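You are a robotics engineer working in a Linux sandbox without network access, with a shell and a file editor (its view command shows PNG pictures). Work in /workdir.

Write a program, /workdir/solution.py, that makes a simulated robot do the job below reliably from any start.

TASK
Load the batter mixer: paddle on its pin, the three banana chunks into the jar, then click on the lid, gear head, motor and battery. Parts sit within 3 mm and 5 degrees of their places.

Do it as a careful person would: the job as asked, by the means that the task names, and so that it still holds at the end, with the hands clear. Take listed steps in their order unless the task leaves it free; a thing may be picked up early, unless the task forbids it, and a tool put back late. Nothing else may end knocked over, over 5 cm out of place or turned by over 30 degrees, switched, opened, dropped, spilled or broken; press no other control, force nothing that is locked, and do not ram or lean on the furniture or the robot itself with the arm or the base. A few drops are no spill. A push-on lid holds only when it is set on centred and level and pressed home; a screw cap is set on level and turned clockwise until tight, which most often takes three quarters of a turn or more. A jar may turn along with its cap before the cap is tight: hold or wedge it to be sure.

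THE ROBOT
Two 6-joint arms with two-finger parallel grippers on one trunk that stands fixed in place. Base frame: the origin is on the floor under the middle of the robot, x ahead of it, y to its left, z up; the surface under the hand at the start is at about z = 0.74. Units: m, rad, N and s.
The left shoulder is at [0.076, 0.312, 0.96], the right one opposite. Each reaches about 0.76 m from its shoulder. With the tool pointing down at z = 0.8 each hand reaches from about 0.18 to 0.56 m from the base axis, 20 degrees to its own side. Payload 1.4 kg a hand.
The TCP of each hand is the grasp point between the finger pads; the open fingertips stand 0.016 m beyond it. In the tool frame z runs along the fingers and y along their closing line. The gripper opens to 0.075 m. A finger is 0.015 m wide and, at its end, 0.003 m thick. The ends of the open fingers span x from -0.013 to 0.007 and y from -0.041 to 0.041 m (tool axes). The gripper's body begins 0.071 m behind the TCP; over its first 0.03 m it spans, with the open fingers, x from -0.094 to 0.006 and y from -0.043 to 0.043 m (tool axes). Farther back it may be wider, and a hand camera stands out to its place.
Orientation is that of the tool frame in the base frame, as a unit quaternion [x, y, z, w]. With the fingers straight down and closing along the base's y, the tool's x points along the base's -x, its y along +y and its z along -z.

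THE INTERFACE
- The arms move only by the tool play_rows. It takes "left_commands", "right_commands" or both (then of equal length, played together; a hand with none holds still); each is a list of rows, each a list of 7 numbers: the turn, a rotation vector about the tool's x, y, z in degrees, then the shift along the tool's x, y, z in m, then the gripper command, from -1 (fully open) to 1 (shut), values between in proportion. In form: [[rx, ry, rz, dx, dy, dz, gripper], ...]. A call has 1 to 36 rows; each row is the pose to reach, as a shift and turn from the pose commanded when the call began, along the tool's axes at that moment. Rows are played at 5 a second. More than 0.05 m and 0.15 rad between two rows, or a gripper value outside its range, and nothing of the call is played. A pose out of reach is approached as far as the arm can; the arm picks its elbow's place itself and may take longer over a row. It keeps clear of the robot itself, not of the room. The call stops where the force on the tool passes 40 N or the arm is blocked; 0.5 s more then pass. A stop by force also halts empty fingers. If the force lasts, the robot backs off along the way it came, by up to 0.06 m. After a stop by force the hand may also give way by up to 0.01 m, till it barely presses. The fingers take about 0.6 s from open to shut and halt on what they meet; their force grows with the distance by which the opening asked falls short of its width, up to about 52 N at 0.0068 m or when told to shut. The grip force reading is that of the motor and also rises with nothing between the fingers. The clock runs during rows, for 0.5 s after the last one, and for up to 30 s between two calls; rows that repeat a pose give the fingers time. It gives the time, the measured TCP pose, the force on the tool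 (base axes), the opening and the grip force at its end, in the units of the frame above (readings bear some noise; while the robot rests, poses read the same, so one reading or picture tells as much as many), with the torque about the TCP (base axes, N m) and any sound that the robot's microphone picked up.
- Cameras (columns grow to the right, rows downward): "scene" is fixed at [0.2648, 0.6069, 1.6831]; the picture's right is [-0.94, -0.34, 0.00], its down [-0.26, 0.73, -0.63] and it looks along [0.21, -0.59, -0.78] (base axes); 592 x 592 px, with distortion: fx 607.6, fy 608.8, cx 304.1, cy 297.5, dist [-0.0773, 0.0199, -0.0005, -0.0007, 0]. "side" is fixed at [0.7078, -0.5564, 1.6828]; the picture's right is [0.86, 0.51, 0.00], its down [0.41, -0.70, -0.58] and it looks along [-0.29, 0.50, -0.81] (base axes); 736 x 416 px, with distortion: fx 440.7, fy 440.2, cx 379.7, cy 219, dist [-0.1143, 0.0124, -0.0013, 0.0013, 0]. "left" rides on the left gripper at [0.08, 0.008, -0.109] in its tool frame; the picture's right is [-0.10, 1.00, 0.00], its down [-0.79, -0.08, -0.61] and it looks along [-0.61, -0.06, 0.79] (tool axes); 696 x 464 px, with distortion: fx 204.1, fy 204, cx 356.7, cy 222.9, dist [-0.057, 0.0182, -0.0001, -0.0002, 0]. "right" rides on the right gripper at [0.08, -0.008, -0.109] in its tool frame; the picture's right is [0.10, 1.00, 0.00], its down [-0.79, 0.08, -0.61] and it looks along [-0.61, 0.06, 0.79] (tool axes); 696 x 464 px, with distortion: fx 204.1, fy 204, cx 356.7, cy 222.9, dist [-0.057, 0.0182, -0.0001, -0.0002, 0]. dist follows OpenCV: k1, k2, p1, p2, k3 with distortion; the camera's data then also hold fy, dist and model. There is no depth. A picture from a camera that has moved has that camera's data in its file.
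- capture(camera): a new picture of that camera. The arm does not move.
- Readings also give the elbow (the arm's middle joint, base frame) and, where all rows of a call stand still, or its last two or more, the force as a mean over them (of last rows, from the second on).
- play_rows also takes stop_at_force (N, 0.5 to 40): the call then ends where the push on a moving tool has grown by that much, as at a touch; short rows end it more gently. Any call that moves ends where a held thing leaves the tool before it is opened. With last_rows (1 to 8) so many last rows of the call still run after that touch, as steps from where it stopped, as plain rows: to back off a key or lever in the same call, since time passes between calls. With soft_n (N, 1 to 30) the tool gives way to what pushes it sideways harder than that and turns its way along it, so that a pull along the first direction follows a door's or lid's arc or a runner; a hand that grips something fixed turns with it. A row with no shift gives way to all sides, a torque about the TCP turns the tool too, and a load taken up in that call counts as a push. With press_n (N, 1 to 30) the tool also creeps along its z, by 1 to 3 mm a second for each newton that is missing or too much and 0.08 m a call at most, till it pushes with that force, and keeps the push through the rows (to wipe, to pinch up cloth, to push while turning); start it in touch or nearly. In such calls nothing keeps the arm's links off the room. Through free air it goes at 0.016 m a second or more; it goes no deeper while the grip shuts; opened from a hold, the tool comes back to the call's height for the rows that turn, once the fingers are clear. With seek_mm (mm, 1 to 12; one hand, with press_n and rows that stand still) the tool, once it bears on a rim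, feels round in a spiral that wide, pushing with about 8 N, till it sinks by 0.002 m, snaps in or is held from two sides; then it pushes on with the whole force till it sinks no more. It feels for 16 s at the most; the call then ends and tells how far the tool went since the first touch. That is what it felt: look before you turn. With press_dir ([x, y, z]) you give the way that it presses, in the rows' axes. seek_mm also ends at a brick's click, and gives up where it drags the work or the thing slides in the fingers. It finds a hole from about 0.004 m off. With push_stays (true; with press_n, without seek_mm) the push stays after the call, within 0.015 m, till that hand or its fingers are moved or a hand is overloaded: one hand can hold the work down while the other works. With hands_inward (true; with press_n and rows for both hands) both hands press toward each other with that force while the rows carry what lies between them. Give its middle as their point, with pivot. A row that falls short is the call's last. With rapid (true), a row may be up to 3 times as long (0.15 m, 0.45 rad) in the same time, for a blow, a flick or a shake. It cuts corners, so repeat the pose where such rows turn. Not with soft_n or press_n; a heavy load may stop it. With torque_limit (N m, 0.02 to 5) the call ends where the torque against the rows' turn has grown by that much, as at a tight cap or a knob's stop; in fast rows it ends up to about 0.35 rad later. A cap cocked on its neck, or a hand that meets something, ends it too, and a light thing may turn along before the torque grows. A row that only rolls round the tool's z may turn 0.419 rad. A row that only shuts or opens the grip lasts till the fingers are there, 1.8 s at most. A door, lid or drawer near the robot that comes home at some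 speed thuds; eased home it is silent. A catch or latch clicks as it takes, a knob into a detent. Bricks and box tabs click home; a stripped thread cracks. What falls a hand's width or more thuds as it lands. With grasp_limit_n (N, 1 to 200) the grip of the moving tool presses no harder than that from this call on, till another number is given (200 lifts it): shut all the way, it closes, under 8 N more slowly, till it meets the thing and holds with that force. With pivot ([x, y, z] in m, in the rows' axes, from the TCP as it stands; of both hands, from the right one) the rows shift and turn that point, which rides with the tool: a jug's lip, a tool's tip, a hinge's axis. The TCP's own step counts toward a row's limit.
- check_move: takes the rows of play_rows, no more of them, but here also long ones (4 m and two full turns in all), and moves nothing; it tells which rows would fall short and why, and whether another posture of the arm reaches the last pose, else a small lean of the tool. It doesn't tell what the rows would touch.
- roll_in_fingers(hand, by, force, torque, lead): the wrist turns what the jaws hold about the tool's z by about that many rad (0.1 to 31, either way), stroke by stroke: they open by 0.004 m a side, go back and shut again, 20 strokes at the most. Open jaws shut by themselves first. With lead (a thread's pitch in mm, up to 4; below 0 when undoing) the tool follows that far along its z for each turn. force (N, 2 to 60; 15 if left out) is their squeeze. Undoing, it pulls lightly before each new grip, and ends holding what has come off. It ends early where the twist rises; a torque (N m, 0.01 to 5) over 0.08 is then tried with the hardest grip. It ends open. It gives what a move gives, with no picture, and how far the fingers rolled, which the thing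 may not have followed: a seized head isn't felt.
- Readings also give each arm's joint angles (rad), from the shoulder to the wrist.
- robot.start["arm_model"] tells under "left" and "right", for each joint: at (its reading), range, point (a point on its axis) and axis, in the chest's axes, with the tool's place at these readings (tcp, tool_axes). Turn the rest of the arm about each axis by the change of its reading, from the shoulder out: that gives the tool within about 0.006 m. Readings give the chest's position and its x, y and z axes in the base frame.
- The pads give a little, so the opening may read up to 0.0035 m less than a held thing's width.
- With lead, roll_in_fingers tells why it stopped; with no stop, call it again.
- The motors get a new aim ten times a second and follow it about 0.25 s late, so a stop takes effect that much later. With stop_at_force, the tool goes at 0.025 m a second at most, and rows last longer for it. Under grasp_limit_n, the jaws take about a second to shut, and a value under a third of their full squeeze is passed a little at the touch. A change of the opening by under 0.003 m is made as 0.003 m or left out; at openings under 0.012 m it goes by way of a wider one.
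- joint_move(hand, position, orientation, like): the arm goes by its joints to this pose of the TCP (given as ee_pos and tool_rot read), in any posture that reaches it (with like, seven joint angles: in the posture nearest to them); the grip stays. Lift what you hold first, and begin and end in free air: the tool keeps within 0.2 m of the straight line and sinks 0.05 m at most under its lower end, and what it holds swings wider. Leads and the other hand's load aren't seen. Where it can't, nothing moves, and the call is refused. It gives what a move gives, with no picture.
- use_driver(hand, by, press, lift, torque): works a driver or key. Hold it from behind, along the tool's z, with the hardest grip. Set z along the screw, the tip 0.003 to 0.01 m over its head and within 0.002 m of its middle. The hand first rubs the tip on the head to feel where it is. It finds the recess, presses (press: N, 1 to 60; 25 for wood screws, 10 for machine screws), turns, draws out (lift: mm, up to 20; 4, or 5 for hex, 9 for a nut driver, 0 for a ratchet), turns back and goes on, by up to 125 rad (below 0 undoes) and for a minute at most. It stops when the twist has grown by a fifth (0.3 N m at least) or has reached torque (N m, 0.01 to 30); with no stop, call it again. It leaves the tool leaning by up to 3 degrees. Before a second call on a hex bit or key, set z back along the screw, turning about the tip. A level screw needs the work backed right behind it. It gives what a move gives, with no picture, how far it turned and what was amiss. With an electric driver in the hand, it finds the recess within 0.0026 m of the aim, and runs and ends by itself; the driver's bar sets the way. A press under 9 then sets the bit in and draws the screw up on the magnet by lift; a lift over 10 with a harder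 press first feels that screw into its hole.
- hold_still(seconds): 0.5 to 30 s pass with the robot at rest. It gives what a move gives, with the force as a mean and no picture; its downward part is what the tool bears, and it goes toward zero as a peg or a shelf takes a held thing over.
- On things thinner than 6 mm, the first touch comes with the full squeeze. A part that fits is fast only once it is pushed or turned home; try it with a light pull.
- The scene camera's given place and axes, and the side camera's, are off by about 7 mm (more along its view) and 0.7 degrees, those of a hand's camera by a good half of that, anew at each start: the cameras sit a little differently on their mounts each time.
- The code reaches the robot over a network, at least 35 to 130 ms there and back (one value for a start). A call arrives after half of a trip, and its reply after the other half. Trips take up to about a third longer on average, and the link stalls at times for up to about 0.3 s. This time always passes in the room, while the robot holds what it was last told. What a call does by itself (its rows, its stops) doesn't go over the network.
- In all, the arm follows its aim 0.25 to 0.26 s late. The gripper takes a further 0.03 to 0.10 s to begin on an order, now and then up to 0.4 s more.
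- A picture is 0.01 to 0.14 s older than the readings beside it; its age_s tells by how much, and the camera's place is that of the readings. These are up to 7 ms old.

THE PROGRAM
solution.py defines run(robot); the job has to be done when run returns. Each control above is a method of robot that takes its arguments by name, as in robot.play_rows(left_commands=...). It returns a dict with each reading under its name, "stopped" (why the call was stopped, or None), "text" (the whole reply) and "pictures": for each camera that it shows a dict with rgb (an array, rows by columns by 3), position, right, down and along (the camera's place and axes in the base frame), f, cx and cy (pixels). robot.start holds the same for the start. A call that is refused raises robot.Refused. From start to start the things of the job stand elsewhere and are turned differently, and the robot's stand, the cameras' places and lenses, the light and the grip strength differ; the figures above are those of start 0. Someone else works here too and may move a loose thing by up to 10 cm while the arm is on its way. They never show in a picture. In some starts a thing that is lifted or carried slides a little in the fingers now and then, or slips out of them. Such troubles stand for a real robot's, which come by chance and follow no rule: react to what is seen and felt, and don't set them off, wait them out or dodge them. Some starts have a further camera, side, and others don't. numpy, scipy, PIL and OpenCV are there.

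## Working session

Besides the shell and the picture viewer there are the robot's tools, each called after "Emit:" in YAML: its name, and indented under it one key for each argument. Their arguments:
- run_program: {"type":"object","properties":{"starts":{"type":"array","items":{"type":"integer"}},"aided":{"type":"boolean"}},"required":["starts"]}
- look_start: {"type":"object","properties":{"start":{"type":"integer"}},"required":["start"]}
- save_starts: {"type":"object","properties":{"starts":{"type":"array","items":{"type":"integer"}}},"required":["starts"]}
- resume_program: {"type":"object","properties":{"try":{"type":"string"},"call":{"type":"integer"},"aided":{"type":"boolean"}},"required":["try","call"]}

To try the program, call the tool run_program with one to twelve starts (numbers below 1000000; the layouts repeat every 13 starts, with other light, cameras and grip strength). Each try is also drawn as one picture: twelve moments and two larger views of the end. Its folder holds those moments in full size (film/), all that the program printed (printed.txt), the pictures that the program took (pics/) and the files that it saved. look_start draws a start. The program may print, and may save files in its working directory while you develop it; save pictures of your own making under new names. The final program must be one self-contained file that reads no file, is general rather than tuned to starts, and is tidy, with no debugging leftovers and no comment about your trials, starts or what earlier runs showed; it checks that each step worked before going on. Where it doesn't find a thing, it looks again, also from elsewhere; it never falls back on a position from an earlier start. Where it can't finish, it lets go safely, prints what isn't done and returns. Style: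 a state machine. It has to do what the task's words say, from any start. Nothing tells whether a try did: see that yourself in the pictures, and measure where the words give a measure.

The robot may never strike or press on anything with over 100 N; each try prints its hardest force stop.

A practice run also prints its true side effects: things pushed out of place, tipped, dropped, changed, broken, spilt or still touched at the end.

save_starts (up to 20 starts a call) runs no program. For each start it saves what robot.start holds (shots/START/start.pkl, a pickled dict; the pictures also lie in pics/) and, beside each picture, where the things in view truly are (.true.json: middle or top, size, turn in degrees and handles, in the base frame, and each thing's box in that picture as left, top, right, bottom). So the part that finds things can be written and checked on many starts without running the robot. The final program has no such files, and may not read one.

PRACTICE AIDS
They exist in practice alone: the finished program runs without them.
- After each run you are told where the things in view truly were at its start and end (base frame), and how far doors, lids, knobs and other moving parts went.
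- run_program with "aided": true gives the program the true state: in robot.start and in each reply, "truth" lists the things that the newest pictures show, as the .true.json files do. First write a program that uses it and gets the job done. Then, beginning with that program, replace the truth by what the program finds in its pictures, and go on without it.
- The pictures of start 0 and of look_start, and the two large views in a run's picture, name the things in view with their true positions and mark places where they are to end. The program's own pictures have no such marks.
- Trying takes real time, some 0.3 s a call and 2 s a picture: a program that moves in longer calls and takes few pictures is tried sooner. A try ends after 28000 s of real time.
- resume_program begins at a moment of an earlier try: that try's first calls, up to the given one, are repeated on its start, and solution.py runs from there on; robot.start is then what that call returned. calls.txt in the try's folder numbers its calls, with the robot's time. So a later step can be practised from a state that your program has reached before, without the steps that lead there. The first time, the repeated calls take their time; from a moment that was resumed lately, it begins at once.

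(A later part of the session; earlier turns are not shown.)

Emit:
run_program:
  starts: [19,32,26,23,40,15,16,20,21,22,24,25]
  aided: true

```text
start 19: the program ran to its end; ended at 646 s after 421 calls; force stops 0; side effects: none; picture: runs/034_start19/film.png
truly, at the start (base frame, m): mixer jar middle [0.528, 0.062, 0.804], turned -162.0 degrees; mixing paddle middle [0.54, 0.25, 0.8], turned -15.0 degrees; banana chunk middle [0.54, 0.406, 0.772], turned -90.0 degrees; banana chunk middle [0.535, 0.347, 0.772], turned -40.0 degrees; banana chunk middle [0.589, 0.372, 0.772], turned 10.0 degrees; splash lid middle [0.571, -0.191, 0.771], turned -69.0 degrees; gear head middle [0.495, -0.346, 0.776], turned -90.0 degrees; motor unit middle [0.665, 0.045, 0.777], turned 9.0 degrees; battery pack middle [0.571, -0.351, 0.772], turned -1.0 degrees; banana saucer middle [0.555, 0.375, 0.76], turned -90.0 degrees
truly, at the end (base frame, m): mixer jar middle [0.499, 0.031, 0.804], turned -163.0 degrees; mixing paddle middle [0.5, 0.031, 0.827], turned -131.0 degrees; banana chunk middle [0.495, 0.06, 0.794], turned -164.0 degrees; banana chunk middle [0.475, 0.03, 0.793], turned -6.0 degrees; banana chunk middle [0.527, 0.03, 0.794], turned -51.0 degrees; splash lid middle [0.499, 0.031, 0.864], turned -41.0 degrees; gear head middle [0.499, 0.031, 0.888], turned -40.0 degrees; motor unit middle [0.499, 0.031, 0.942], turned -135.0 degrees; battery pack middle [0.499, 0.031, 0.995], turned 86.0 degrees; banana saucer middle [0.555, 0.375, 0.76], turned -90.0 degrees; mixer board middle [0.57, 0.05, 0.762], turned -90.0 degrees
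The mixer is loaded and put together.
left to do 0 calls 421 real 1251

start 32: the program ran to its end; ended at 657 s after 437 calls; force stops 0; side effects: none; picture: runs/034_start32/film.png
truly, at the start (base frame, m): mixer jar middle [0.528, 0.062, 0.804], turned -162.0 degrees; mixing paddle middle [0.54, 0.25, 0.8], turned -15.0 degrees; banana chunk middle [0.54, 0.406, 0.772], turned -90.0 degrees; banana chunk middle [0.535, 0.347, 0.772], turned -40.0 degrees; banana chunk middle [0.589, 0.372, 0.772], turned 10.0 degrees; splash lid middle [0.571, -0.191, 0.771], turned -69.0 degrees; gear head middle [0.495, -0.346, 0.776], turned -90.0 degrees; motor unit middle [0.665, 0.045, 0.777], turned 9.0 degrees; battery pack middle [0.571, -0.351, 0.772], turned -1.0 degrees; banana saucer middle [0.555, 0.375, 0.76], turned -90.0 degrees
truly, at the end (base frame, m): mixer jar middle [0.504, 0.034, 0.804], turned -162.0 degrees; mixing paddle middle [0.504, 0.034, 0.827], turned -68.0 degrees; banana chunk middle [0.482, 0.011, 0.794], turned -151.0 degrees; banana chunk middle [0.475, 0.045, 0.793], turned -71.0 degrees; banana chunk middle [0.532, 0.029, 0.794], turned -29.0 degrees; splash lid middle [0.504, 0.034, 0.864], turned -38.0 degrees; gear head middle [0.504, 0.034, 0.888], turned -51.0 degrees; motor unit middle [0.504, 0.034, 0.942], turned -131.0 degrees; battery pack middle [0.504, 0.034, 0.994], turned 79.0 degrees; banana saucer middle [0.555, 0.375, 0.76], turned -90.0 degrees; mixer board middle [0.57, 0.05, 0.762], turned -90.0 degrees
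The mixer is loaded and put together.
left to do 0 calls 437 real 1345

start 26: the program ran to its end; ended at 526 s after 378 calls; force stops 0; side effects: none; picture: runs/034_start26/film.png
truly, at the start (base frame, m): mixer jar middle [0.564, 0.035, 0.804], turned 48.0 degrees; mixing paddle middle [0.529, 0.207, 0.8], turned -15.0 degrees; banana chunk middle [0.528, 0.363, 0.772], turned -90.0 degrees; banana chunk middle [0.524, 0.304, 0.772], turned -40.0 degrees; banana chunk middle [0.578, 0.33, 0.772], turned 10.0 degrees; splash lid middle [0.508, -0.277, 0.771], turned -90.0 degrees; gear head middle [0.497, -0.394, 0.776], turned -120.0 degrees; motor unit middle [0.679, -0.1, 0.777], turned 9.0 degrees; battery pack middle [0.504, -0.121, 0.772], turned -42.0 degrees; banana saucer middle [0.544, 0.332, 0.76], turned -90.0 degrees
truly, at the end (base frame, m): mixer jar middle [0.564, 0.035, 0.804], turned 48.0 degrees; mixing paddle middle [0.564, 0.035, 0.827], turned -7.0 degrees; banana chunk middle [0.55, 0.06, 0.794], turned -11.0 degrees; banana chunk middle [0.582, 0.006, 0.793], turned -109.0 degrees; banana chunk middle [0.579, 0.055, 0.794], turned 74.0 degrees; splash lid middle [0.564, 0.035, 0.864], turned -57.0 degrees; gear head middle [0.564, 0.035, 0.888], turned -79.0 degrees; motor unit middle [0.564, 0.035, 0.942], turned -153.0 degrees; battery pack middle [0.564, 0.035, 0.994], turned -19.0 degrees; banana saucer middle [0.544, 0.332, 0.76], turned -90.0 degrees; mixer board middle [0.561, 0.007, 0.762], turned -90.0 degrees
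The mixer is loaded and put together.
left to do 0 calls 378 real 1033

start 23: the program ran to its end; ended at 607 s after 477 calls; force stops 0; side effects: none; picture: runs/034_start23/film.png
truly, at the start (base frame, m): mixer jar middle [0.557, 0.056, 0.804], turned 25.0 degrees; mixing paddle middle [0.532, 0.197, 0.8], turned -17.0 degrees; banana chunk middle [0.537, 0.353, 0.772], turned -92.0 degrees; banana chunk middle [0.53, 0.294, 0.772], turned -42.0 degrees; banana chunk middle [0.585, 0.317, 0.772], turned 8.0 degrees; splash lid middle [0.507, -0.304, 0.771], turned 26.0 degrees; gear head middle [0.65, -0.362, 0.776], turned -29.0 degrees; motor unit middle [0.531, -0.16, 0.777], turned -166.0 degrees; battery pack middle [0.527, -0.473, 0.763], turned -54.0 degrees; banana saucer middle [0.551, 0.321, 0.76], turned -92.0 degrees
truly, at the end (base frame, m): mixer jar middle [0.559, 0.056, 0.804], turned 25.0 degrees; mixing paddle middle [0.559, 0.056, 0.827], turned -25.0 degrees; banana chunk middle [0.532, 0.048, 0.794], turned 153.0 degrees; banana chunk middle [0.58, 0.07, 0.794], turned -26.0 degrees; banana chunk middle [0.546, 0.08, 0.794], turned -115.0 degrees; splash lid middle [0.559, 0.056, 0.864], turned 63.0 degrees; gear head middle [0.559, 0.056, 0.888], turned 8.0 degrees; motor unit middle [0.559, 0.056, 0.942], turned 139.0 degrees; battery pack middle [0.559, 0.056, 0.994], turned -164.0 degrees; banana saucer middle [0.551, 0.321, 0.76], turned -92.0 degrees; mixer board middle [0.554, -0.004, 0.762], turned -92.0 degrees
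Setback: the banana chunk is not between the fingers
The mixer is loaded and put together.
left to do 0 calls 477 real 1157

start 40: the program ran to its end; ended at 548 s after 387 calls; force stops 0; side effects: none; picture: runs/034_start40/film.png
truly, at the start (base frame, m): mixer jar middle [0.54, 0.006, 0.804], turned 0.0 degrees; mixing paddle middle [0.492, 0.187, 0.8], turned -16.0 degrees; banana chunk middle [0.494, 0.343, 0.772], turned -91.0 degrees; banana chunk middle [0.488, 0.285, 0.772], turned -41.0 degrees; banana chunk middle [0.543, 0.309, 0.772], turned 9.0 degrees; splash lid middle [0.46, -0.296, 0.771], turned -91.0 degrees; gear head middle [0.49, -0.434, 0.776], turned 25.0 degrees; motor unit middle [0.592, -0.184, 0.777], turned 142.0 degrees; battery pack middle [0.591, -0.367, 0.772], turned 159.0 degrees; mixer board middle [0.519, -0.013, 0.762], turned -91.0 degrees; banana saucer middle [0.509, 0.312, 0.76], turned -91.0 degrees
truly, at the end (base frame, m): mixer jar middle [0.541, 0.006, 0.804], turned 0.0 degrees; mixing paddle middle [0.541, 0.006, 0.827], turned -43.0 degrees; banana chunk middle [0.515, 0.028, 0.802], turned -126.0 degrees; banana chunk middle [0.57, 0.006, 0.799], turned -40.0 degrees; banana chunk middle [0.546, -0.024, 0.793], turned -163.0 degrees; splash lid middle [0.541, 0.006, 0.864], turned -61.0 degrees; gear head middle [0.541, 0.006, 0.888], turned 74.0 degrees; motor unit middle [0.541, 0.006, 0.942], turned -9.0 degrees; battery pack middle [0.541, 0.006, 0.994], turned -161.0 degrees; banana saucer middle [0.509, 0.312, 0.76], turned -91.0 degrees; mixer board middle [0.519, -0.013, 0.762], turned -91.0 degrees
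The mixer is loaded and put together.
left to do 0 calls 387 real 1053

start 15: the program ran to its end; ended at 587 s after 439 calls; force stops 0; side effects: none; picture: runs/034_start15/film.png
truly, at the start (base frame, m): mixer jar middle [0.567, -0.097, 0.804], turned 83.0 degrees; mixing paddle middle [0.494, 0.166, 0.8], turned -14.0 degrees; banana chunk middle [0.491, 0.322, 0.772], turned -89.0 degrees; banana chunk middle [0.487, 0.263, 0.772], turned -39.0 degrees; banana chunk middle [0.541, 0.289, 0.772], turned 11.0 degrees; splash lid middle [0.591, -0.313, 0.771], turned -175.0 degrees; gear head middle [0.448, -0.267, 0.776], turned 14.0 degrees; motor unit middle [0.574, 0.101, 0.777], turned 130.0 degrees; battery pack middle [0.57, -0.439, 0.772], turned -109.0 degrees; mixer board middle [0.528, -0.033, 0.762], turned -89.0 degrees; banana saucer middle [0.507, 0.292, 0.76], turned -89.0 degrees
truly, at the end (base frame, m): mixer jar middle [0.567, -0.097, 0.804], turned 83.0 degrees; mixing paddle middle [0.567, -0.097, 0.827], turned -29.0 degrees; banana chunk middle [0.567, -0.068, 0.794], turned -44.0 degrees; banana chunk middle [0.577, -0.124, 0.793], turned -52.0 degrees; banana chunk middle [0.594, -0.091, 0.794], turned 61.0 degrees; splash lid middle [0.567, -0.097, 0.864], turned -152.0 degrees; gear head middle [0.567, -0.097, 0.888], turned 34.0 degrees; motor unit middle [0.567, -0.097, 0.942], turned -156.0 degrees; battery pack middle [0.567, -0.097, 0.994], turned -81.0 degrees; banana saucer middle [0.507, 0.292, 0.76], turned -89.0 degrees; mixer board middle [0.529, -0.033, 0.762], turned -89.0 degrees
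The mixer is loaded and put together.
left to do 0 calls 439 real 1087

start 16: the program ran to its end; ended at 615 s after 486 calls; force stops 0; side effects: none; picture: runs/034_start16/film.png
truly, at the start (base frame, m): mixer jar middle [0.505, 0.12, 0.804], turned -42.0 degrees; mixing paddle middle [0.486, 0.298, 0.8], turned -14.0 degrees; banana chunk middle [0.484, 0.454, 0.772], turned -89.0 degrees; banana chunk middle [0.48, 0.395, 0.772], turned -39.0 degrees; banana chunk middle [0.533, 0.421, 0.772], turned 11.0 degrees; splash lid middle [0.467, -0.186, 0.771], turned -89.0 degrees; gear head middle [0.586, -0.147, 0.776], turned 66.0 degrees; motor unit middle [0.532, -0.067, 0.777], turned -89.0 degrees; battery pack middle [0.581, -0.345, 0.767], turned 107.0 degrees; banana saucer middle [0.499, 0.423, 0.76], turned -89.0 degrees
truly, at the end (base frame, m): mixer jar middle [0.506, 0.12, 0.804], turned -41.0 degrees; mixing paddle middle [0.506, 0.12, 0.827], turned -74.0 degrees; banana chunk middle [0.531, 0.104, 0.793], turned 166.0 degrees; banana chunk middle [0.484, 0.126, 0.793], turned -101.0 degrees; banana chunk middle [0.52, 0.143, 0.794], turned -84.0 degrees; splash lid middle [0.506, 0.12, 0.864], turned -61.0 degrees; gear head middle [0.506, 0.12, 0.888], turned 115.0 degrees; motor unit middle [0.506, 0.12, 0.942], turned -61.0 degrees; battery pack middle [0.506, 0.12, 0.994], turned -165.0 degrees; banana saucer middle [0.499, 0.424, 0.76], turned -89.0 degrees; mixer board middle [0.519, 0.099, 0.762], turned -89.0 degrees
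Setback: the banana chunk is not between the fingers
The mixer is loaded and put together.
left to do 0 calls 486 real 1232

start 20: the program ran to its end; ended at 631 s after 464 calls; force stops 0; side effects: none; picture: runs/034_start20/film.png
truly, at the start (base frame, m): mixer jar middle [0.546, 0.055, 0.804], turned 118.0 degrees; mixing paddle middle [0.48, 0.26, 0.8], turned -12.0 degrees; banana chunk middle [0.473, 0.415, 0.772], turned -87.0 degrees; banana chunk middle [0.471, 0.356, 0.772], turned -37.0 degrees; banana chunk middle [0.524, 0.384, 0.772], turned 13.0 degrees; splash lid middle [0.477, -0.225, 0.771], turned -87.0 degrees; gear head middle [0.494, -0.353, 0.776], turned -44.0 degrees; motor unit middle [0.589, -0.079, 0.777], turned 133.0 degrees; battery pack middle [0.611, -0.174, 0.772], turned -55.0 degrees; banana saucer middle [0.489, 0.385, 0.76], turned -87.0 degrees
truly, at the end (base frame, m): mixer jar middle [0.547, 0.056, 0.804], turned 117.0 degrees; mixing paddle middle [0.546, 0.056, 0.827], turned -72.0 degrees; banana chunk middle [0.553, 0.087, 0.799], turned -25.0 degrees; banana chunk middle [0.525, 0.043, 0.794], turned 150.0 degrees; banana chunk middle [0.555, 0.035, 0.802], turned -56.0 degrees; splash lid middle [0.547, 0.056, 0.864], turned -67.0 degrees; gear head middle [0.547, 0.056, 0.888], turned -1.0 degrees; motor unit middle [0.547, 0.056, 0.942], turned 158.0 degrees; battery pack middle [0.547, 0.056, 0.994], turned -31.0 degrees; banana saucer middle [0.489, 0.385, 0.76], turned -87.0 degrees; mixer board middle [0.519, 0.061, 0.762], turned -87.0 degrees
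Setback: the right arm stopped in row 6 (right hand): the held thing left the tool; the commanded pose is now the measured one
The mixer is loaded and put together.
left to do 0 calls 464 real 1254

start 21: the program ran to its end; ended at 255 s after 100 calls; force stops 0; side effects: none; picture: runs/034_start21/film.png
truly, at the start (base frame, m): mixer jar middle [0.497, -0.138, 0.804], turned 178.0 degrees; mixing paddle middle [0.49, 0.1, 0.8], turned -15.0 degrees; banana chunk middle [0.49, 0.256, 0.772], turned -90.0 degrees; banana chunk middle [0.485, 0.197, 0.772], turned -40.0 degrees; banana chunk middle [0.539, 0.222, 0.772], turned 10.0 degrees; splash lid middle [0.465, -0.384, 0.771], turned -90.0 degrees; gear head middle [0.435, -0.548, 0.77], turned -140.0 degrees; motor unit middle [0.621, -0.1, 0.777], turned 78.0 degrees; battery pack middle [0.637, -0.389, 0.772], turned -40.0 degrees; banana saucer middle [0.505, 0.225, 0.76], turned -90.0 degrees
truly, at the end (base frame, m): mixer jar middle [0.497, -0.138, 0.804], turned 178.0 degrees; mixing paddle middle [0.49, 0.1, 0.8], turned -15.0 degrees; banana chunk middle [0.49, 0.256, 0.772], turned -90.0 degrees; banana chunk middle [0.485, 0.197, 0.772], turned -40.0 degrees; banana chunk middle [0.539, 0.222, 0.772], turned 10.0 degrees; splash lid middle [0.465, -0.384, 0.771], turned -90.0 degrees; gear head middle [0.435, -0.548, 0.77], turned -140.0 degrees; motor unit middle [0.615, -0.096, 0.778], turned 147.0 degrees; battery pack middle [0.637, -0.389, 0.772], turned -40.0 degrees; banana saucer middle [0.505, 0.225, 0.76], turned -90.0 degrees; mixer board middle [0.52, -0.1, 0.762], turned -90.0 degrees
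Setback: the paddle is not between the fingers
Setback: the paddle is not between the fingers
Setback: the paddle is not where it was
Setback: the paddle is not where it was
Setback: the paddle is not where it was
Setback: the paddle is not where it was
Setback: the paddle is not where it was
Setback: the paddle is not where it was
Setback: the paddle is not where it was
Not done: paddle, banana chunk, banana chunk, banana chunk, lid, gear head, motor, battery
left to do 8 calls 100 real 420

start 22: the program ran to its end; ended at 612 s after 426 calls; force stops 0; side effects: none; picture: runs/034_start22/film.png
truly, at the start (base frame, m): mixer jar middle [0.506, -0.036, 0.804], turned -117.0 degrees; mixing paddle middle [0.485, 0.147, 0.8], turned -16.0 degrees; banana chunk middle [0.489, 0.303, 0.772], turned -91.0 degrees; banana chunk middle [0.483, 0.245, 0.772], turned -41.0 degrees; banana chunk middle [0.537, 0.268, 0.772], turned 9.0 degrees; splash lid middle [0.448, -0.336, 0.771], turned -91.0 degrees; gear head middle [0.607, -0.423, 0.776], turned -174.0 degrees; motor unit middle [0.502, -0.162, 0.777], turned -155.0 degrees; battery pack middle [0.565, -0.313, 0.772], turned -133.0 degrees; banana saucer middle [0.503, 0.272, 0.76], turned -91.0 degrees
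truly, at the end (base frame, m): mixer jar middle [0.506, -0.036, 0.804], turned -117.0 degrees; mixing paddle middle [0.506, -0.036, 0.827], turned -46.0 degrees; banana chunk middle [0.508, -0.01, 0.798], turned -82.0 degrees; banana chunk middle [0.521, -0.055, 0.802], turned -97.0 degrees; banana chunk middle [0.478, -0.033, 0.794], turned 41.0 degrees; splash lid middle [0.506, -0.036, 0.864], turned -62.0 degrees; gear head middle [0.506, -0.036, 0.888], turned -134.0 degrees; motor unit middle [0.506, -0.036, 0.942], turned -11.0 degrees; battery pack middle [0.506, -0.036, 0.994], turned -105.0 degrees; banana saucer middle [0.504, 0.272, 0.76], turned -91.0 degrees; mixer board middle [0.51, -0.053, 0.762], turned -91.0 degrees
The mixer is loaded and put together.
left to do 0 calls 426 real 1167

start 24: the program ran to its end; ended at 672 s after 459 calls; force stops 0; side effects: banana chunk broken; picture: runs/034_start24/film.png
truly, at the start (base frame, m): mixer jar middle [0.582, -0.118, 0.804], turned -120.0 degrees; mixing paddle middle [0.484, 0.118, 0.8], turned -12.0 degrees; banana chunk middle [0.477, 0.274, 0.772], turned -87.0 degrees; banana chunk middle [0.474, 0.215, 0.772], turned -37.0 degrees; banana chunk middle [0.527, 0.243, 0.772], turned 13.0 degrees; splash lid middle [0.473, -0.284, 0.771], turned 92.0 degrees; gear head middle [0.578, -0.389, 0.776], turned -176.0 degrees; motor unit middle [0.574, -0.259, 0.777], turned -141.0 degrees; battery pack middle [0.467, -0.404, 0.772], turned 94.0 degrees; banana saucer middle [0.493, 0.244, 0.76], turned -87.0 degrees
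truly, at the end (base frame, m): mixer jar middle [0.583, -0.118, 0.804], turned -120.0 degrees; mixing paddle middle [0.583, -0.118, 0.827], turned -18.0 degrees; banana chunk middle [0.593, -0.143, 0.793], turned -40.0 degrees; banana chunk middle [0.555, -0.128, 0.794], turned -105.0 degrees; banana chunk middle [0.577, -0.09, 0.793], turned -133.0 degrees; splash lid middle [0.583, -0.118, 0.864], turned 112.0 degrees; gear head middle [0.583, -0.118, 0.888], turned -136.0 degrees; motor unit middle [0.583, -0.118, 0.942], turned 147.0 degrees; battery pack middle [0.583, -0.118, 0.994], turned 125.0 degrees; banana saucer middle [0.493, 0.244, 0.76], turned -87.0 degrees; mixer board middle [0.523, -0.08, 0.762], turned -87.0 degrees
Setback: the left arm stopped in row 1 (left hand): the held thing left the tool; the commanded pose is now the measured one
Setback: the banana chunk is not where it was
Setback: the banana chunk is not between the fingers
The mixer is loaded and put together.
left to do 0 calls 459 real 1335

start 25: the program ran to its end; ended at 550 s after 388 calls; force stops 0; side effects: none; picture: runs/034_start25/film.png
truly, at the start (base frame, m): mixer jar middle [0.54, 0.091, 0.804], turned -46.0 degrees; mixing paddle middle [0.484, 0.254, 0.8], turned -16.0 degrees; banana chunk middle [0.486, 0.41, 0.772], turned -91.0 degrees; banana chunk middle [0.48, 0.351, 0.772], turned -41.0 degrees; banana chunk middle [0.534, 0.376, 0.772], turned 9.0 degrees; splash lid middle [0.431, -0.26, 0.771], turned -171.0 degrees; gear head middle [0.567, -0.223, 0.776], turned -138.0 degrees; motor unit middle [0.597, -0.125, 0.777], turned -47.0 degrees; battery pack middle [0.539, -0.365, 0.772], turned -174.0 degrees; banana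 saucer middle [0.5, 0.379, 0.76], turned -91.0 degrees
truly, at the end (base frame, m): mixer jar middle [0.54, 0.091, 0.804], turned -46.0 degrees; mixing paddle middle [0.54, 0.092, 0.827], turned -11.0 degrees; banana chunk middle [0.515, 0.077, 0.794], turned 175.0 degrees; banana chunk middle [0.532, 0.118, 0.794], turned -87.0 degrees; banana chunk middle [0.543, 0.061, 0.794], turned -4.0 degrees; splash lid middle [0.54, 0.091, 0.864], turned -139.0 degrees; gear head middle [0.54, 0.091, 0.888], turned -108.0 degrees; motor unit middle [0.54, 0.091, 0.942], turned 175.0 degrees; battery pack middle [0.54, 0.092, 0.994], turned -143.0 degrees; banana saucer middle [0.501, 0.379, 0.76], turned -91.0 degrees; mixer board middle [0.511, 0.054, 0.762], turned -91.0 degrees; mixer leaflet middle [0.773, 0.102, 0.873], turned -87.0 degrees
Setback: the lid is not between the fingers
Setback: the motor is not between the fingers
The mixer is loaded and put together.
left to do 0 calls 388 real 1077
```

```bash
cd /workdir/runs; head -62 034_start21/log.txt | cut -c1-150; cd ../dev;  OMP_NUM_THREADS=1 python3 rp.py 034_start21:0,2,3,4
```

```text
== survey paddle #0 t=0 real=0
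  pic0 #5 left 
  pic1 #6 right 
     find jar 0.73 e[ 2.1 -8.   0.4] tl0/0
     jar ok 0.69 e[-2.  -2.6  0.5] tl0/0 
     jar ok 0.74 e[-2.1 -2.8  0.5] tl0/0 
     find saucer 0.53 e[11.4 -4.  -0.4] tl0/0
     saucer FAIL 0.32 e[ 9.7 -3.7 -0.5] tl1/0 
     board [0.522, -0.1] -1.6 [([0.52, -0.1, 0.762], -90.0)]
     find lid 0.85 e[-7.7 -0.2 -0.4] tl0/0
     find motor None
     find battery 0.95 e[-4.5 -5.2 -1.6] tl0/0
     find gear head 0.82 e[-10.7  -0.1  -1.1] tl22/24
     find paddle 0.76 e[ 4.8 -3.2 -0.2] tl0/0
     find banana chunk 0.81 e[ 8.2 -1.4  0.2] tl2/0
     banana chunk FAIL 0.45 e[ 8.2 -1.5  0.2] tl2/0 
     find banana chunk 0.82 e[ 6.9 -2.2  0.1] tl1/0
     banana chunk FAIL 0.47 e[ 6.8 -2.2  0.1] tl1/0 
     find banana chunk 0.82 e[ 9.8 -3.4 -0.7] tl1/0
  pic2 #7 left 
     find motor None
  pic3 #8 right 
     jar ok 0.67 e[ 0.6 -4.9  0.5] tl1/0 
     find motor 0.50 e[122.4 -89.8 -13.3] tl91/90
== choose paddle #8 t=7 real=42
== approach paddle #8 t=7 real=42
     pick right c0.0 th40 sk-0 h60 staged=False q[41.8 50.9 76.  13.  89.8  0.1]
  pic4 #11 right 
     banana chunk FAIL 0.47 e[  3.9 -14.7   0.2] tl0/0 
     find banana chunk 0.50 e[  6.9 -13.2  -1.5] tl1/0
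     find paddle 0.60 e[ -2.1 -19.8  -0.5] tl0/0
     pick right c0.0 th40 sk-0 h60 staged=False q[41.5 49.8 78.3 11.8 89.5 -0.6]
== grasp paddle #11 t=24 real=55
     settle 1 calls [-0.7 -0.4 -2. ] lag [ 0.  -0.   0.8 -1.  -0.   0. ]
  pic5 #14 right 
     paddle FAIL 0.36 e[ -2.1 -19.8  -0.5] tl0/0 
  !!  the paddle is not between the fingers
== recover paddle #14 t=29 real=61
  pic6 #18 right 
  pic7 #19 left 
     jar ok 0.72 e[ -9.9 -15.4   0.4] tl1/0 
     paddle ok 0.50 e[ -2.4 -18.7  -0.4] tl0/0 
     paddle ok 0.80 e[ -0.2 -15.8  -1.1] tl0/0 
== choose paddle #19 t=38 real=73
== approach paddle #19 t=38 real=73
     pick right c0.0 th40 sk-0 h60 staged=False q[41.6 50.9 76.4 12.8 89.2 -0.8]
  pic8 #22 right 
     banana chunk FAIL 0.47 e[  6.6 -16.2  -0.9] tl0/0 
     banana chunk FAIL 0.46 e[  4.6 -14.8  -0.3] tl1/0 
     find banana chunk None
     find banana chunk None
     find paddle 0.60 e[ -1.8 -18.4  -0.8] tl0/0
     pick right c0.0 th40 sk0 h60 staged=False q[41.5 50.1 77.8 12.  89.1 -1.1]
== grasp paddle #22 t=44 real=84
     settle 0 calls [ 0.1  0.  -1.8] lag [ 0.3  1.2 -0.7 -1.5  0.1  0.3]
  pic9 #24 right 
     paddle FAIL 0.43 e[ -1.8 -18.4  -0.8] tl0/0 
  !!  the paddle is not between the fingers
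== recover paddle #24 t=48 real=89
  pic10 #27 right 
  pic11 #28 left 
     jar ok 0.73 e[ -8.7 -15.4   0.6] tl1/0 
```

View /tmp/s.png

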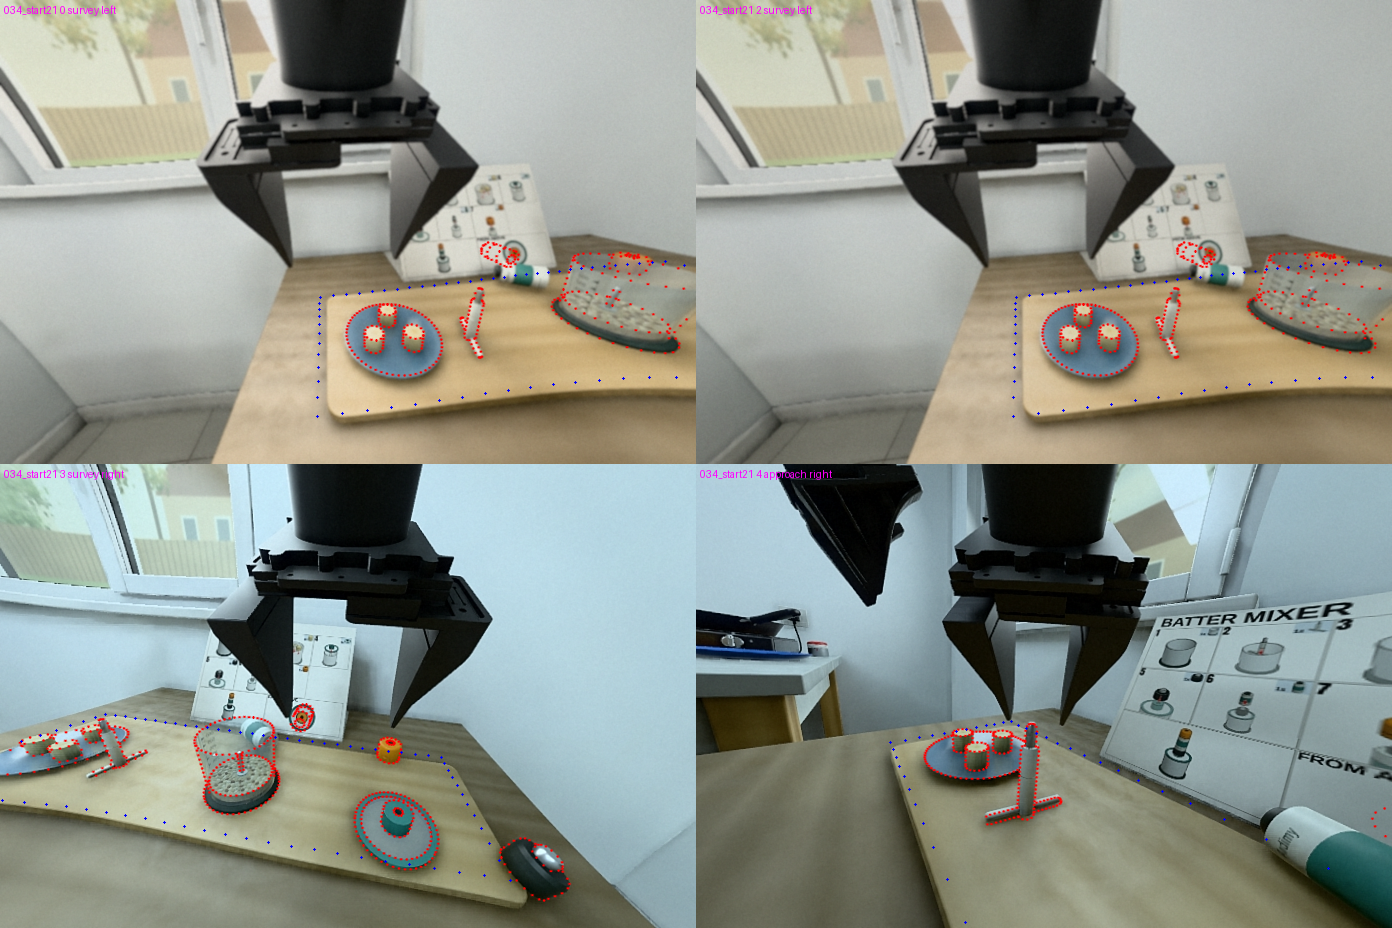

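```bash
cd /workdir; wc -l src/*.py; cat runs/034_start24/log.txt | cut -c1-220 | head -150
```

```text
  2116 src/all.py
   146 src/p1_math.py
   298 src/p2_shapes.py
   511 src/p3_vision.py
   232 src/p4_motion.py
   361 src/p5_plan.py
   568 src/p6_task.py
  4232 total
== survey paddle #0 t=0 real=0
  pic0 #5 left 
  pic1 #6 right 
     find jar 0.75 e[-0.5  0.4  0.5] tl0/0
     jar ok 0.58 e[ 1.  -2.   0.4] tl0/0 
     jar ok 0.74 e[ 1.1 -1.9  0.4] tl0/0 
     find saucer 0.50 e[10.3  4.9 -0.6] tl1/0
     saucer FAIL 0.38 e[10.6  5.2 -0.7] tl1/0 
     board [0.525, -0.07] 2.0 [([0.522, -0.08, 0.762], -87.0)]
     find lid 0.82 e[ 3.   4.8 -0.4] tl0/0
     find motor 0.86 e[3.1 4.4 0.2] tl90/90
     find battery 0.95 e[ 8.9  3.7 -4.4] tl0/0
     find gear head 0.83 e[ 6.6  5.3 -0.4] tl0/0
     find paddle 0.73 e[ 6.1  1.6 -0. ] tl0/0
     find banana chunk 0.84 e[6.3 4.6 0.5] tl1/0
     find banana chunk 0.77 e[ 7.4  2.6 -0.2] tl0/0
     find banana chunk 0.75 e[ 9.7  2.7 -0.2] tl0/0
== choose paddle #6 t=7 real=30
== approach paddle #6 t=7 real=30
     pick right c0.0 th40 sk-0 h60 staged=False q[43.8 56.5 65.5 17.9 87.6 -2.4]
  pic2 #9 right 
     find paddle 0.74 e[ 6.7  1.  -0.9] tl1/0
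     pick right c0.0 th40 sk-0 h60 staged=False q[43.7 56.4 66.3 17.  87.5 -2.3]
== grasp paddle #9 t=22 real=47
     settle 2 calls [-0.5  0.5 -0.1] lag [ 0.  -0.   0.7 -0.9 -0.5  0. ]
  pic3 #13 right 
     paddle ok 0.75 e[ 6.4  0.6 -0.9] tl1/0 
  pic4 #16 right 
     hold q0.82 slid 0.6mm 1.0deg w14.8 
== carry paddle #16 t=31 real=64
== align paddle #17 t=38 real=76
  pic5 #18 right TRUE d[1. 3.] foot123 tilt0 jar[0.582, -0.118, 0.804]
  pic6 #19 left TRUE d[1. 3.] foot123 tilt0 jar[0.582, -0.118, 0.804]
     hold q0.59 slid 0.2mm 0.3deg w14.8 off [ 0.42 -1.44 93.11] tilt 0.2
     jar ok 0.55 e[6.6 1.7 1.2] tl1/0 
     jar ok 0.50 e[5.6 3.2 1.3] tl1/0 
     settle 0 calls [ 0.6 -0.9 -1.5] lag [-0.   1.2  1.1 -1.4  0.7 -0.5]
== aim paddle #22 t=45 real=90
     settle 4 calls [ 0.  -0.6 -1.2] lag [ 0.   0.  -0.1 -0.1  0.9  0. ]
  pic7 #28 right TRUE d[0. 1.] foot72 tilt2 jar[0.582, -0.118, 0.804]
  pic8 #29 left TRUE d[0. 1.] foot72 tilt2 jar[0.582, -0.118, 0.804]
     hold q0.58 slid 0.6mm 0.3deg w14.8 off [ 1.87  1.34 47.19] tilt 2.4
     jar ok 0.64 e[6.2 3.3 1.3] tl1/0 
     jar ok 0.30 e[ 8.6 -0.2  1.3] tl1/0 
     paddle ok 0.58  off [ 1.03  0.94 47.77] tilt 1.9
     settle 6 calls [0.3 0.3 1.2] lag [ 0.1 -0.  -0.1 -0.8  0.6  0. ]
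  pic9 #37 right TRUE d[0. 0.] foot66 tilt2 jar[0.582, -0.118, 0.804]
  pic10 #38 left TRUE d[0. 0.] foot67 tilt2 jar[0.582, -0.118, 0.804]
     hold q0.61 slid 0.4mm 0.0deg w14.8 off [ 0.67  0.06 41.49] tilt 2.2
     jar ok 0.69 e[ 8.9 -0.3  1.3] tl1/0 
     jar ok 0.49 e[ 8.9 -0.6  1.3] tl1/0 
     paddle ok 0.55  off [ 0.78  0.27 41.76] tilt 2.1
== insert paddle #38 t=60 real=123
   #39 r n2 F[-3.6 -0.5  1.1] w14.8 g59.3 off [ 0.23  0.46 38.99] tilt 1.9 
   #40 r n2 F[-5.  -1.2  1.1] w14.8 g58.9 off [-0.09  0.36 38.12] tilt 1.8 
   #41 r n2 F[-3.4 -0.2  1.8] w14.8 g59.7 off [-1.13 -0.2  31.94] tilt 1.2 
   #42 r n14 F[-2.   0.   2.3] w14.8 g59.2 off [-0.6   0.13  2.76] tilt 0.1 
   #43 r n2 F[-1.3 -0.2  0.3] w14.8 g59.3 off [-0.8   0.66  2.52] tilt 0.1 
  pic11 #44 right TRUE d[0. 0.] foot28 tilt1 jar[0.582, -0.118, 0.804]
  pic12 #45 left TRUE d[0. 0.] foot28 tilt1 jar[0.582, -0.118, 0.804]
     hold q0.53 slid 0.1mm 0.1deg w14.8 off [-0.89  0.58  2.59] tilt 0.2
     jar ok 0.65 e[8.1 0.  1.3] tl1/0 
     jar ok 0.51 e[ 8.8 -0.2  1.3] tl1/0 
     paddle ok 0.72  off [ 0.2  -0.15  3.08] tilt 0.3
== press paddle #45 t=68 real=145
   #46 r n6 F[-0.8 -0.7  5.2] w14.8 g59.4 off [-1.09 -0.83  0.52] tilt 0.2 
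   #47 r n6 F[-2.8 -0.5  0.3] w14.8 g58.9 off [-0.25 -0.3   1.4 ] tilt 0.1 
  pic13 #48 right TRUE d[0. 0.] foot27 tilt1 jar[0.582, -0.118, 0.804]
  pic14 #49 left TRUE d[0. 0.] foot27 tilt1 jar[0.582, -0.118, 0.804]
     hold q0.45 slid 0.3mm 0.1deg w14.8 off [-0.35 -0.26  1.05] tilt 0.1
     jar ok 0.67 e[ 8.9 -0.2  1.3] tl1/0 
     jar ok 0.52 e[ 8.8 -0.2  1.3] tl1/0 
     paddle ok 0.67  off [-0.74 -0.31  0.81] tilt 0.3
== release paddle #49 t=73 real=159
   #50 r n1 F[-2.1 -0.1  0.4] w35.8 g0.1  
   #51 r n8 F[5.9 3.4 0.1] w35.8 g0.0  
== inspect paddle #51 t=77 real=165
  pic15 #52 right TRUE d[0. 0.] foot27 tilt0 jar[0.582, -0.118, 0.804]
  pic16 #53 left TRUE d[0. 0.] foot27 tilt0 jar[0.582, -0.118, 0.804]
     jar ok 0.69 e[ 9.  -0.4  1.3] tl1/0 
     jar ok 0.51 e[ 9.  -0.3  1.3] tl1/0 
     paddle ok 0.79 e[ 7.6 -1.   1.4] tl1/0 
     paddle ok 0.63 e[ 8.2 -0.8  0.9] tl1/0 
== choose banana chunk #55 t=84 real=174
== approach banana chunk #55 t=84 real=174
     pick right c0.1 th55 sk-0 h23 staged=False q[52.4 69.9 55.8  0.4 99.9  7.4]
  pic17 #58 right 
     find banana chunk 0.73 e[11.   0.  -0.8] tl1/0
     pick right c0.1 th55 sk0 h23 staged=False q[ 52.4  69.2  57.4  -0.7 100.1   8. ]
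== grasp banana chunk #58 t=90 real=182
     settle 2 calls [ 0.4  0.3 -0.4] lag [-0.1  0.1  0.5 -0.9 -0.   0. ]
  pic18 #62 right 
     banana chunk ok 0.41 e[12.8  1.8 -1.3] tl1/0 
     settle 0 calls [ 0.4 -0.7 -1.8] lag [-0.4  1.7 -1.6  1.4 -0.2  0. ]
  pic19 #64 right 
     banana chunk ok 0.55 e[12.6  1.2 -1.2] tl1/0 
     settle 0 calls [ 0.8 -0.3 -1.7] lag [-0.3  1.6 -1.3  0.8 -0.4 -0.1]
  pic20 #66 right 
     banana chunk ok 0.71 e[12.3  1.2 -1.2] tl1/0 
  pic21 #72 right 
     hold q0.93 slid 1.8mm 0.5deg w26.9 
== carry banana chunk #72 t=107 real=210
== drop banana chunk #72 t=107 real=210
  pic22 #74 right 
  pic23 #75 left 
     hold q0.83 slid 0.8mm 1.0deg w26.9 
     jar ok 0.68 e[10.3  0.1  9.7] tl1/0 
     jar ok 0.59 e[9.3 1.6 9.7] tl0/0 
     settle 0 calls [ 0.1 -0.9  0.6] lag [ 0.   1.4  0.5 -0.7  0.2 -0.7]
     settle 0 calls [-0.5 -0.4 -0.6] lag [-0.2  1.7  0.2 -0.4 -0.3 -0.6]
  pic24 #80 left 
     contents [0.443, 0.319, 0.254, 0.183] in view 1.0
== choose banana chunk #80 t=124 real=239
== approach banana chunk #80 t=124 real=239
     pick left c0.0 th40 sk-0 h23 staged=False q[  1.9  29.6 125.8 -15.7  85.2  -6.6]
  pic25 #84 left 
     jar ok 0.55 e[9.3 1.6 9.7] tl1/0 
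     find banana chunk 0.77 e[15.8  2.4 -2.3] tl0/0
     pick left c0.0 th45 sk0 h23 staged=False q[  1.4  30.1 129.2 -24.2  83.9  -6.2]
== grasp banana chunk #84 t=132 real=249
     settle 0 calls [0.6 0.8 0.2] lag [ 0.3  1.  -1.  -1.2  0.3  0.2]
  pic26 #86 left 
     banana chunk ok 0.56 e[14.2  3.  -1.9] tl1/0 
     settle 1 calls [0.3 0.4 0.6] lag [ 0.  -0.1 -0.1 -0.9 -0.1 -0.1]
  pic27 #89 left 
     banana chunk ok 0.58 e[13.3  3.9 -1.8] tl1/0 
     settle 2 calls [0.6 0.5 2. ] lag [-0.  -0.1 -0.1  0.8  0.7 -0.1]
  pic28 #92 left 
     banana chunk ok 0.62 e[12.8  3.9 -1.8] tl1/0 
   #94 l n1 F[0.  0.7 0.7] w27.4 g2.5  stopped in row 1 (left hand): the held thing left the tool; the commanded pose is now the measured one
  pic29 #100 left 
     hold q0.65 slid 1.5mm 0.8deg w26.3 
== carry banana chunk #100 t=149 real=281
== drop banana chunk #100 t=149 real=281
  pic30 #102 left 
  pic31 #103 right 
     hold q0.65 slid 2.6mm 2.3deg w26.3 
     jar ok 0.47 e[9.1 1.8 9.6] tl0/0 
     jar ok 0.66 e[8.6 1.4 9.6] tl0/0 
     settle 3 calls [0.4 0.6 0.3] lag [-0.   0.   1.1 -1.4  0.1 -0.1]
     settle 1 calls [ 0.8  1.1 -1.3] lag [-0.1  0.1  0.9 -1.3  0.4 -0. ]
  pic32 #112 right 
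     contents [0.379, 0.231, 0.083, 0.027] in view 1.0
== choose banana chunk #112 t=172 real=323
== approach banana chunk #112 t=172 real=323
     pick left c0.0 th40 sk0 h23 staged=False q[  6.1  37.7 110.3  -8.1  87.6  -3.1]
  pic33 #115 left 
     jar ok 0.54 e[8.6 1.3 9.6] tl0/0 
     find banana chunk 0.86 e[16.   1.  -2.2] tl0/0
     pick left c0.0 th45 sk0 h23 staged=False q[  5.8  37.4 114.9 -17.4  86.8  -2.9]
```

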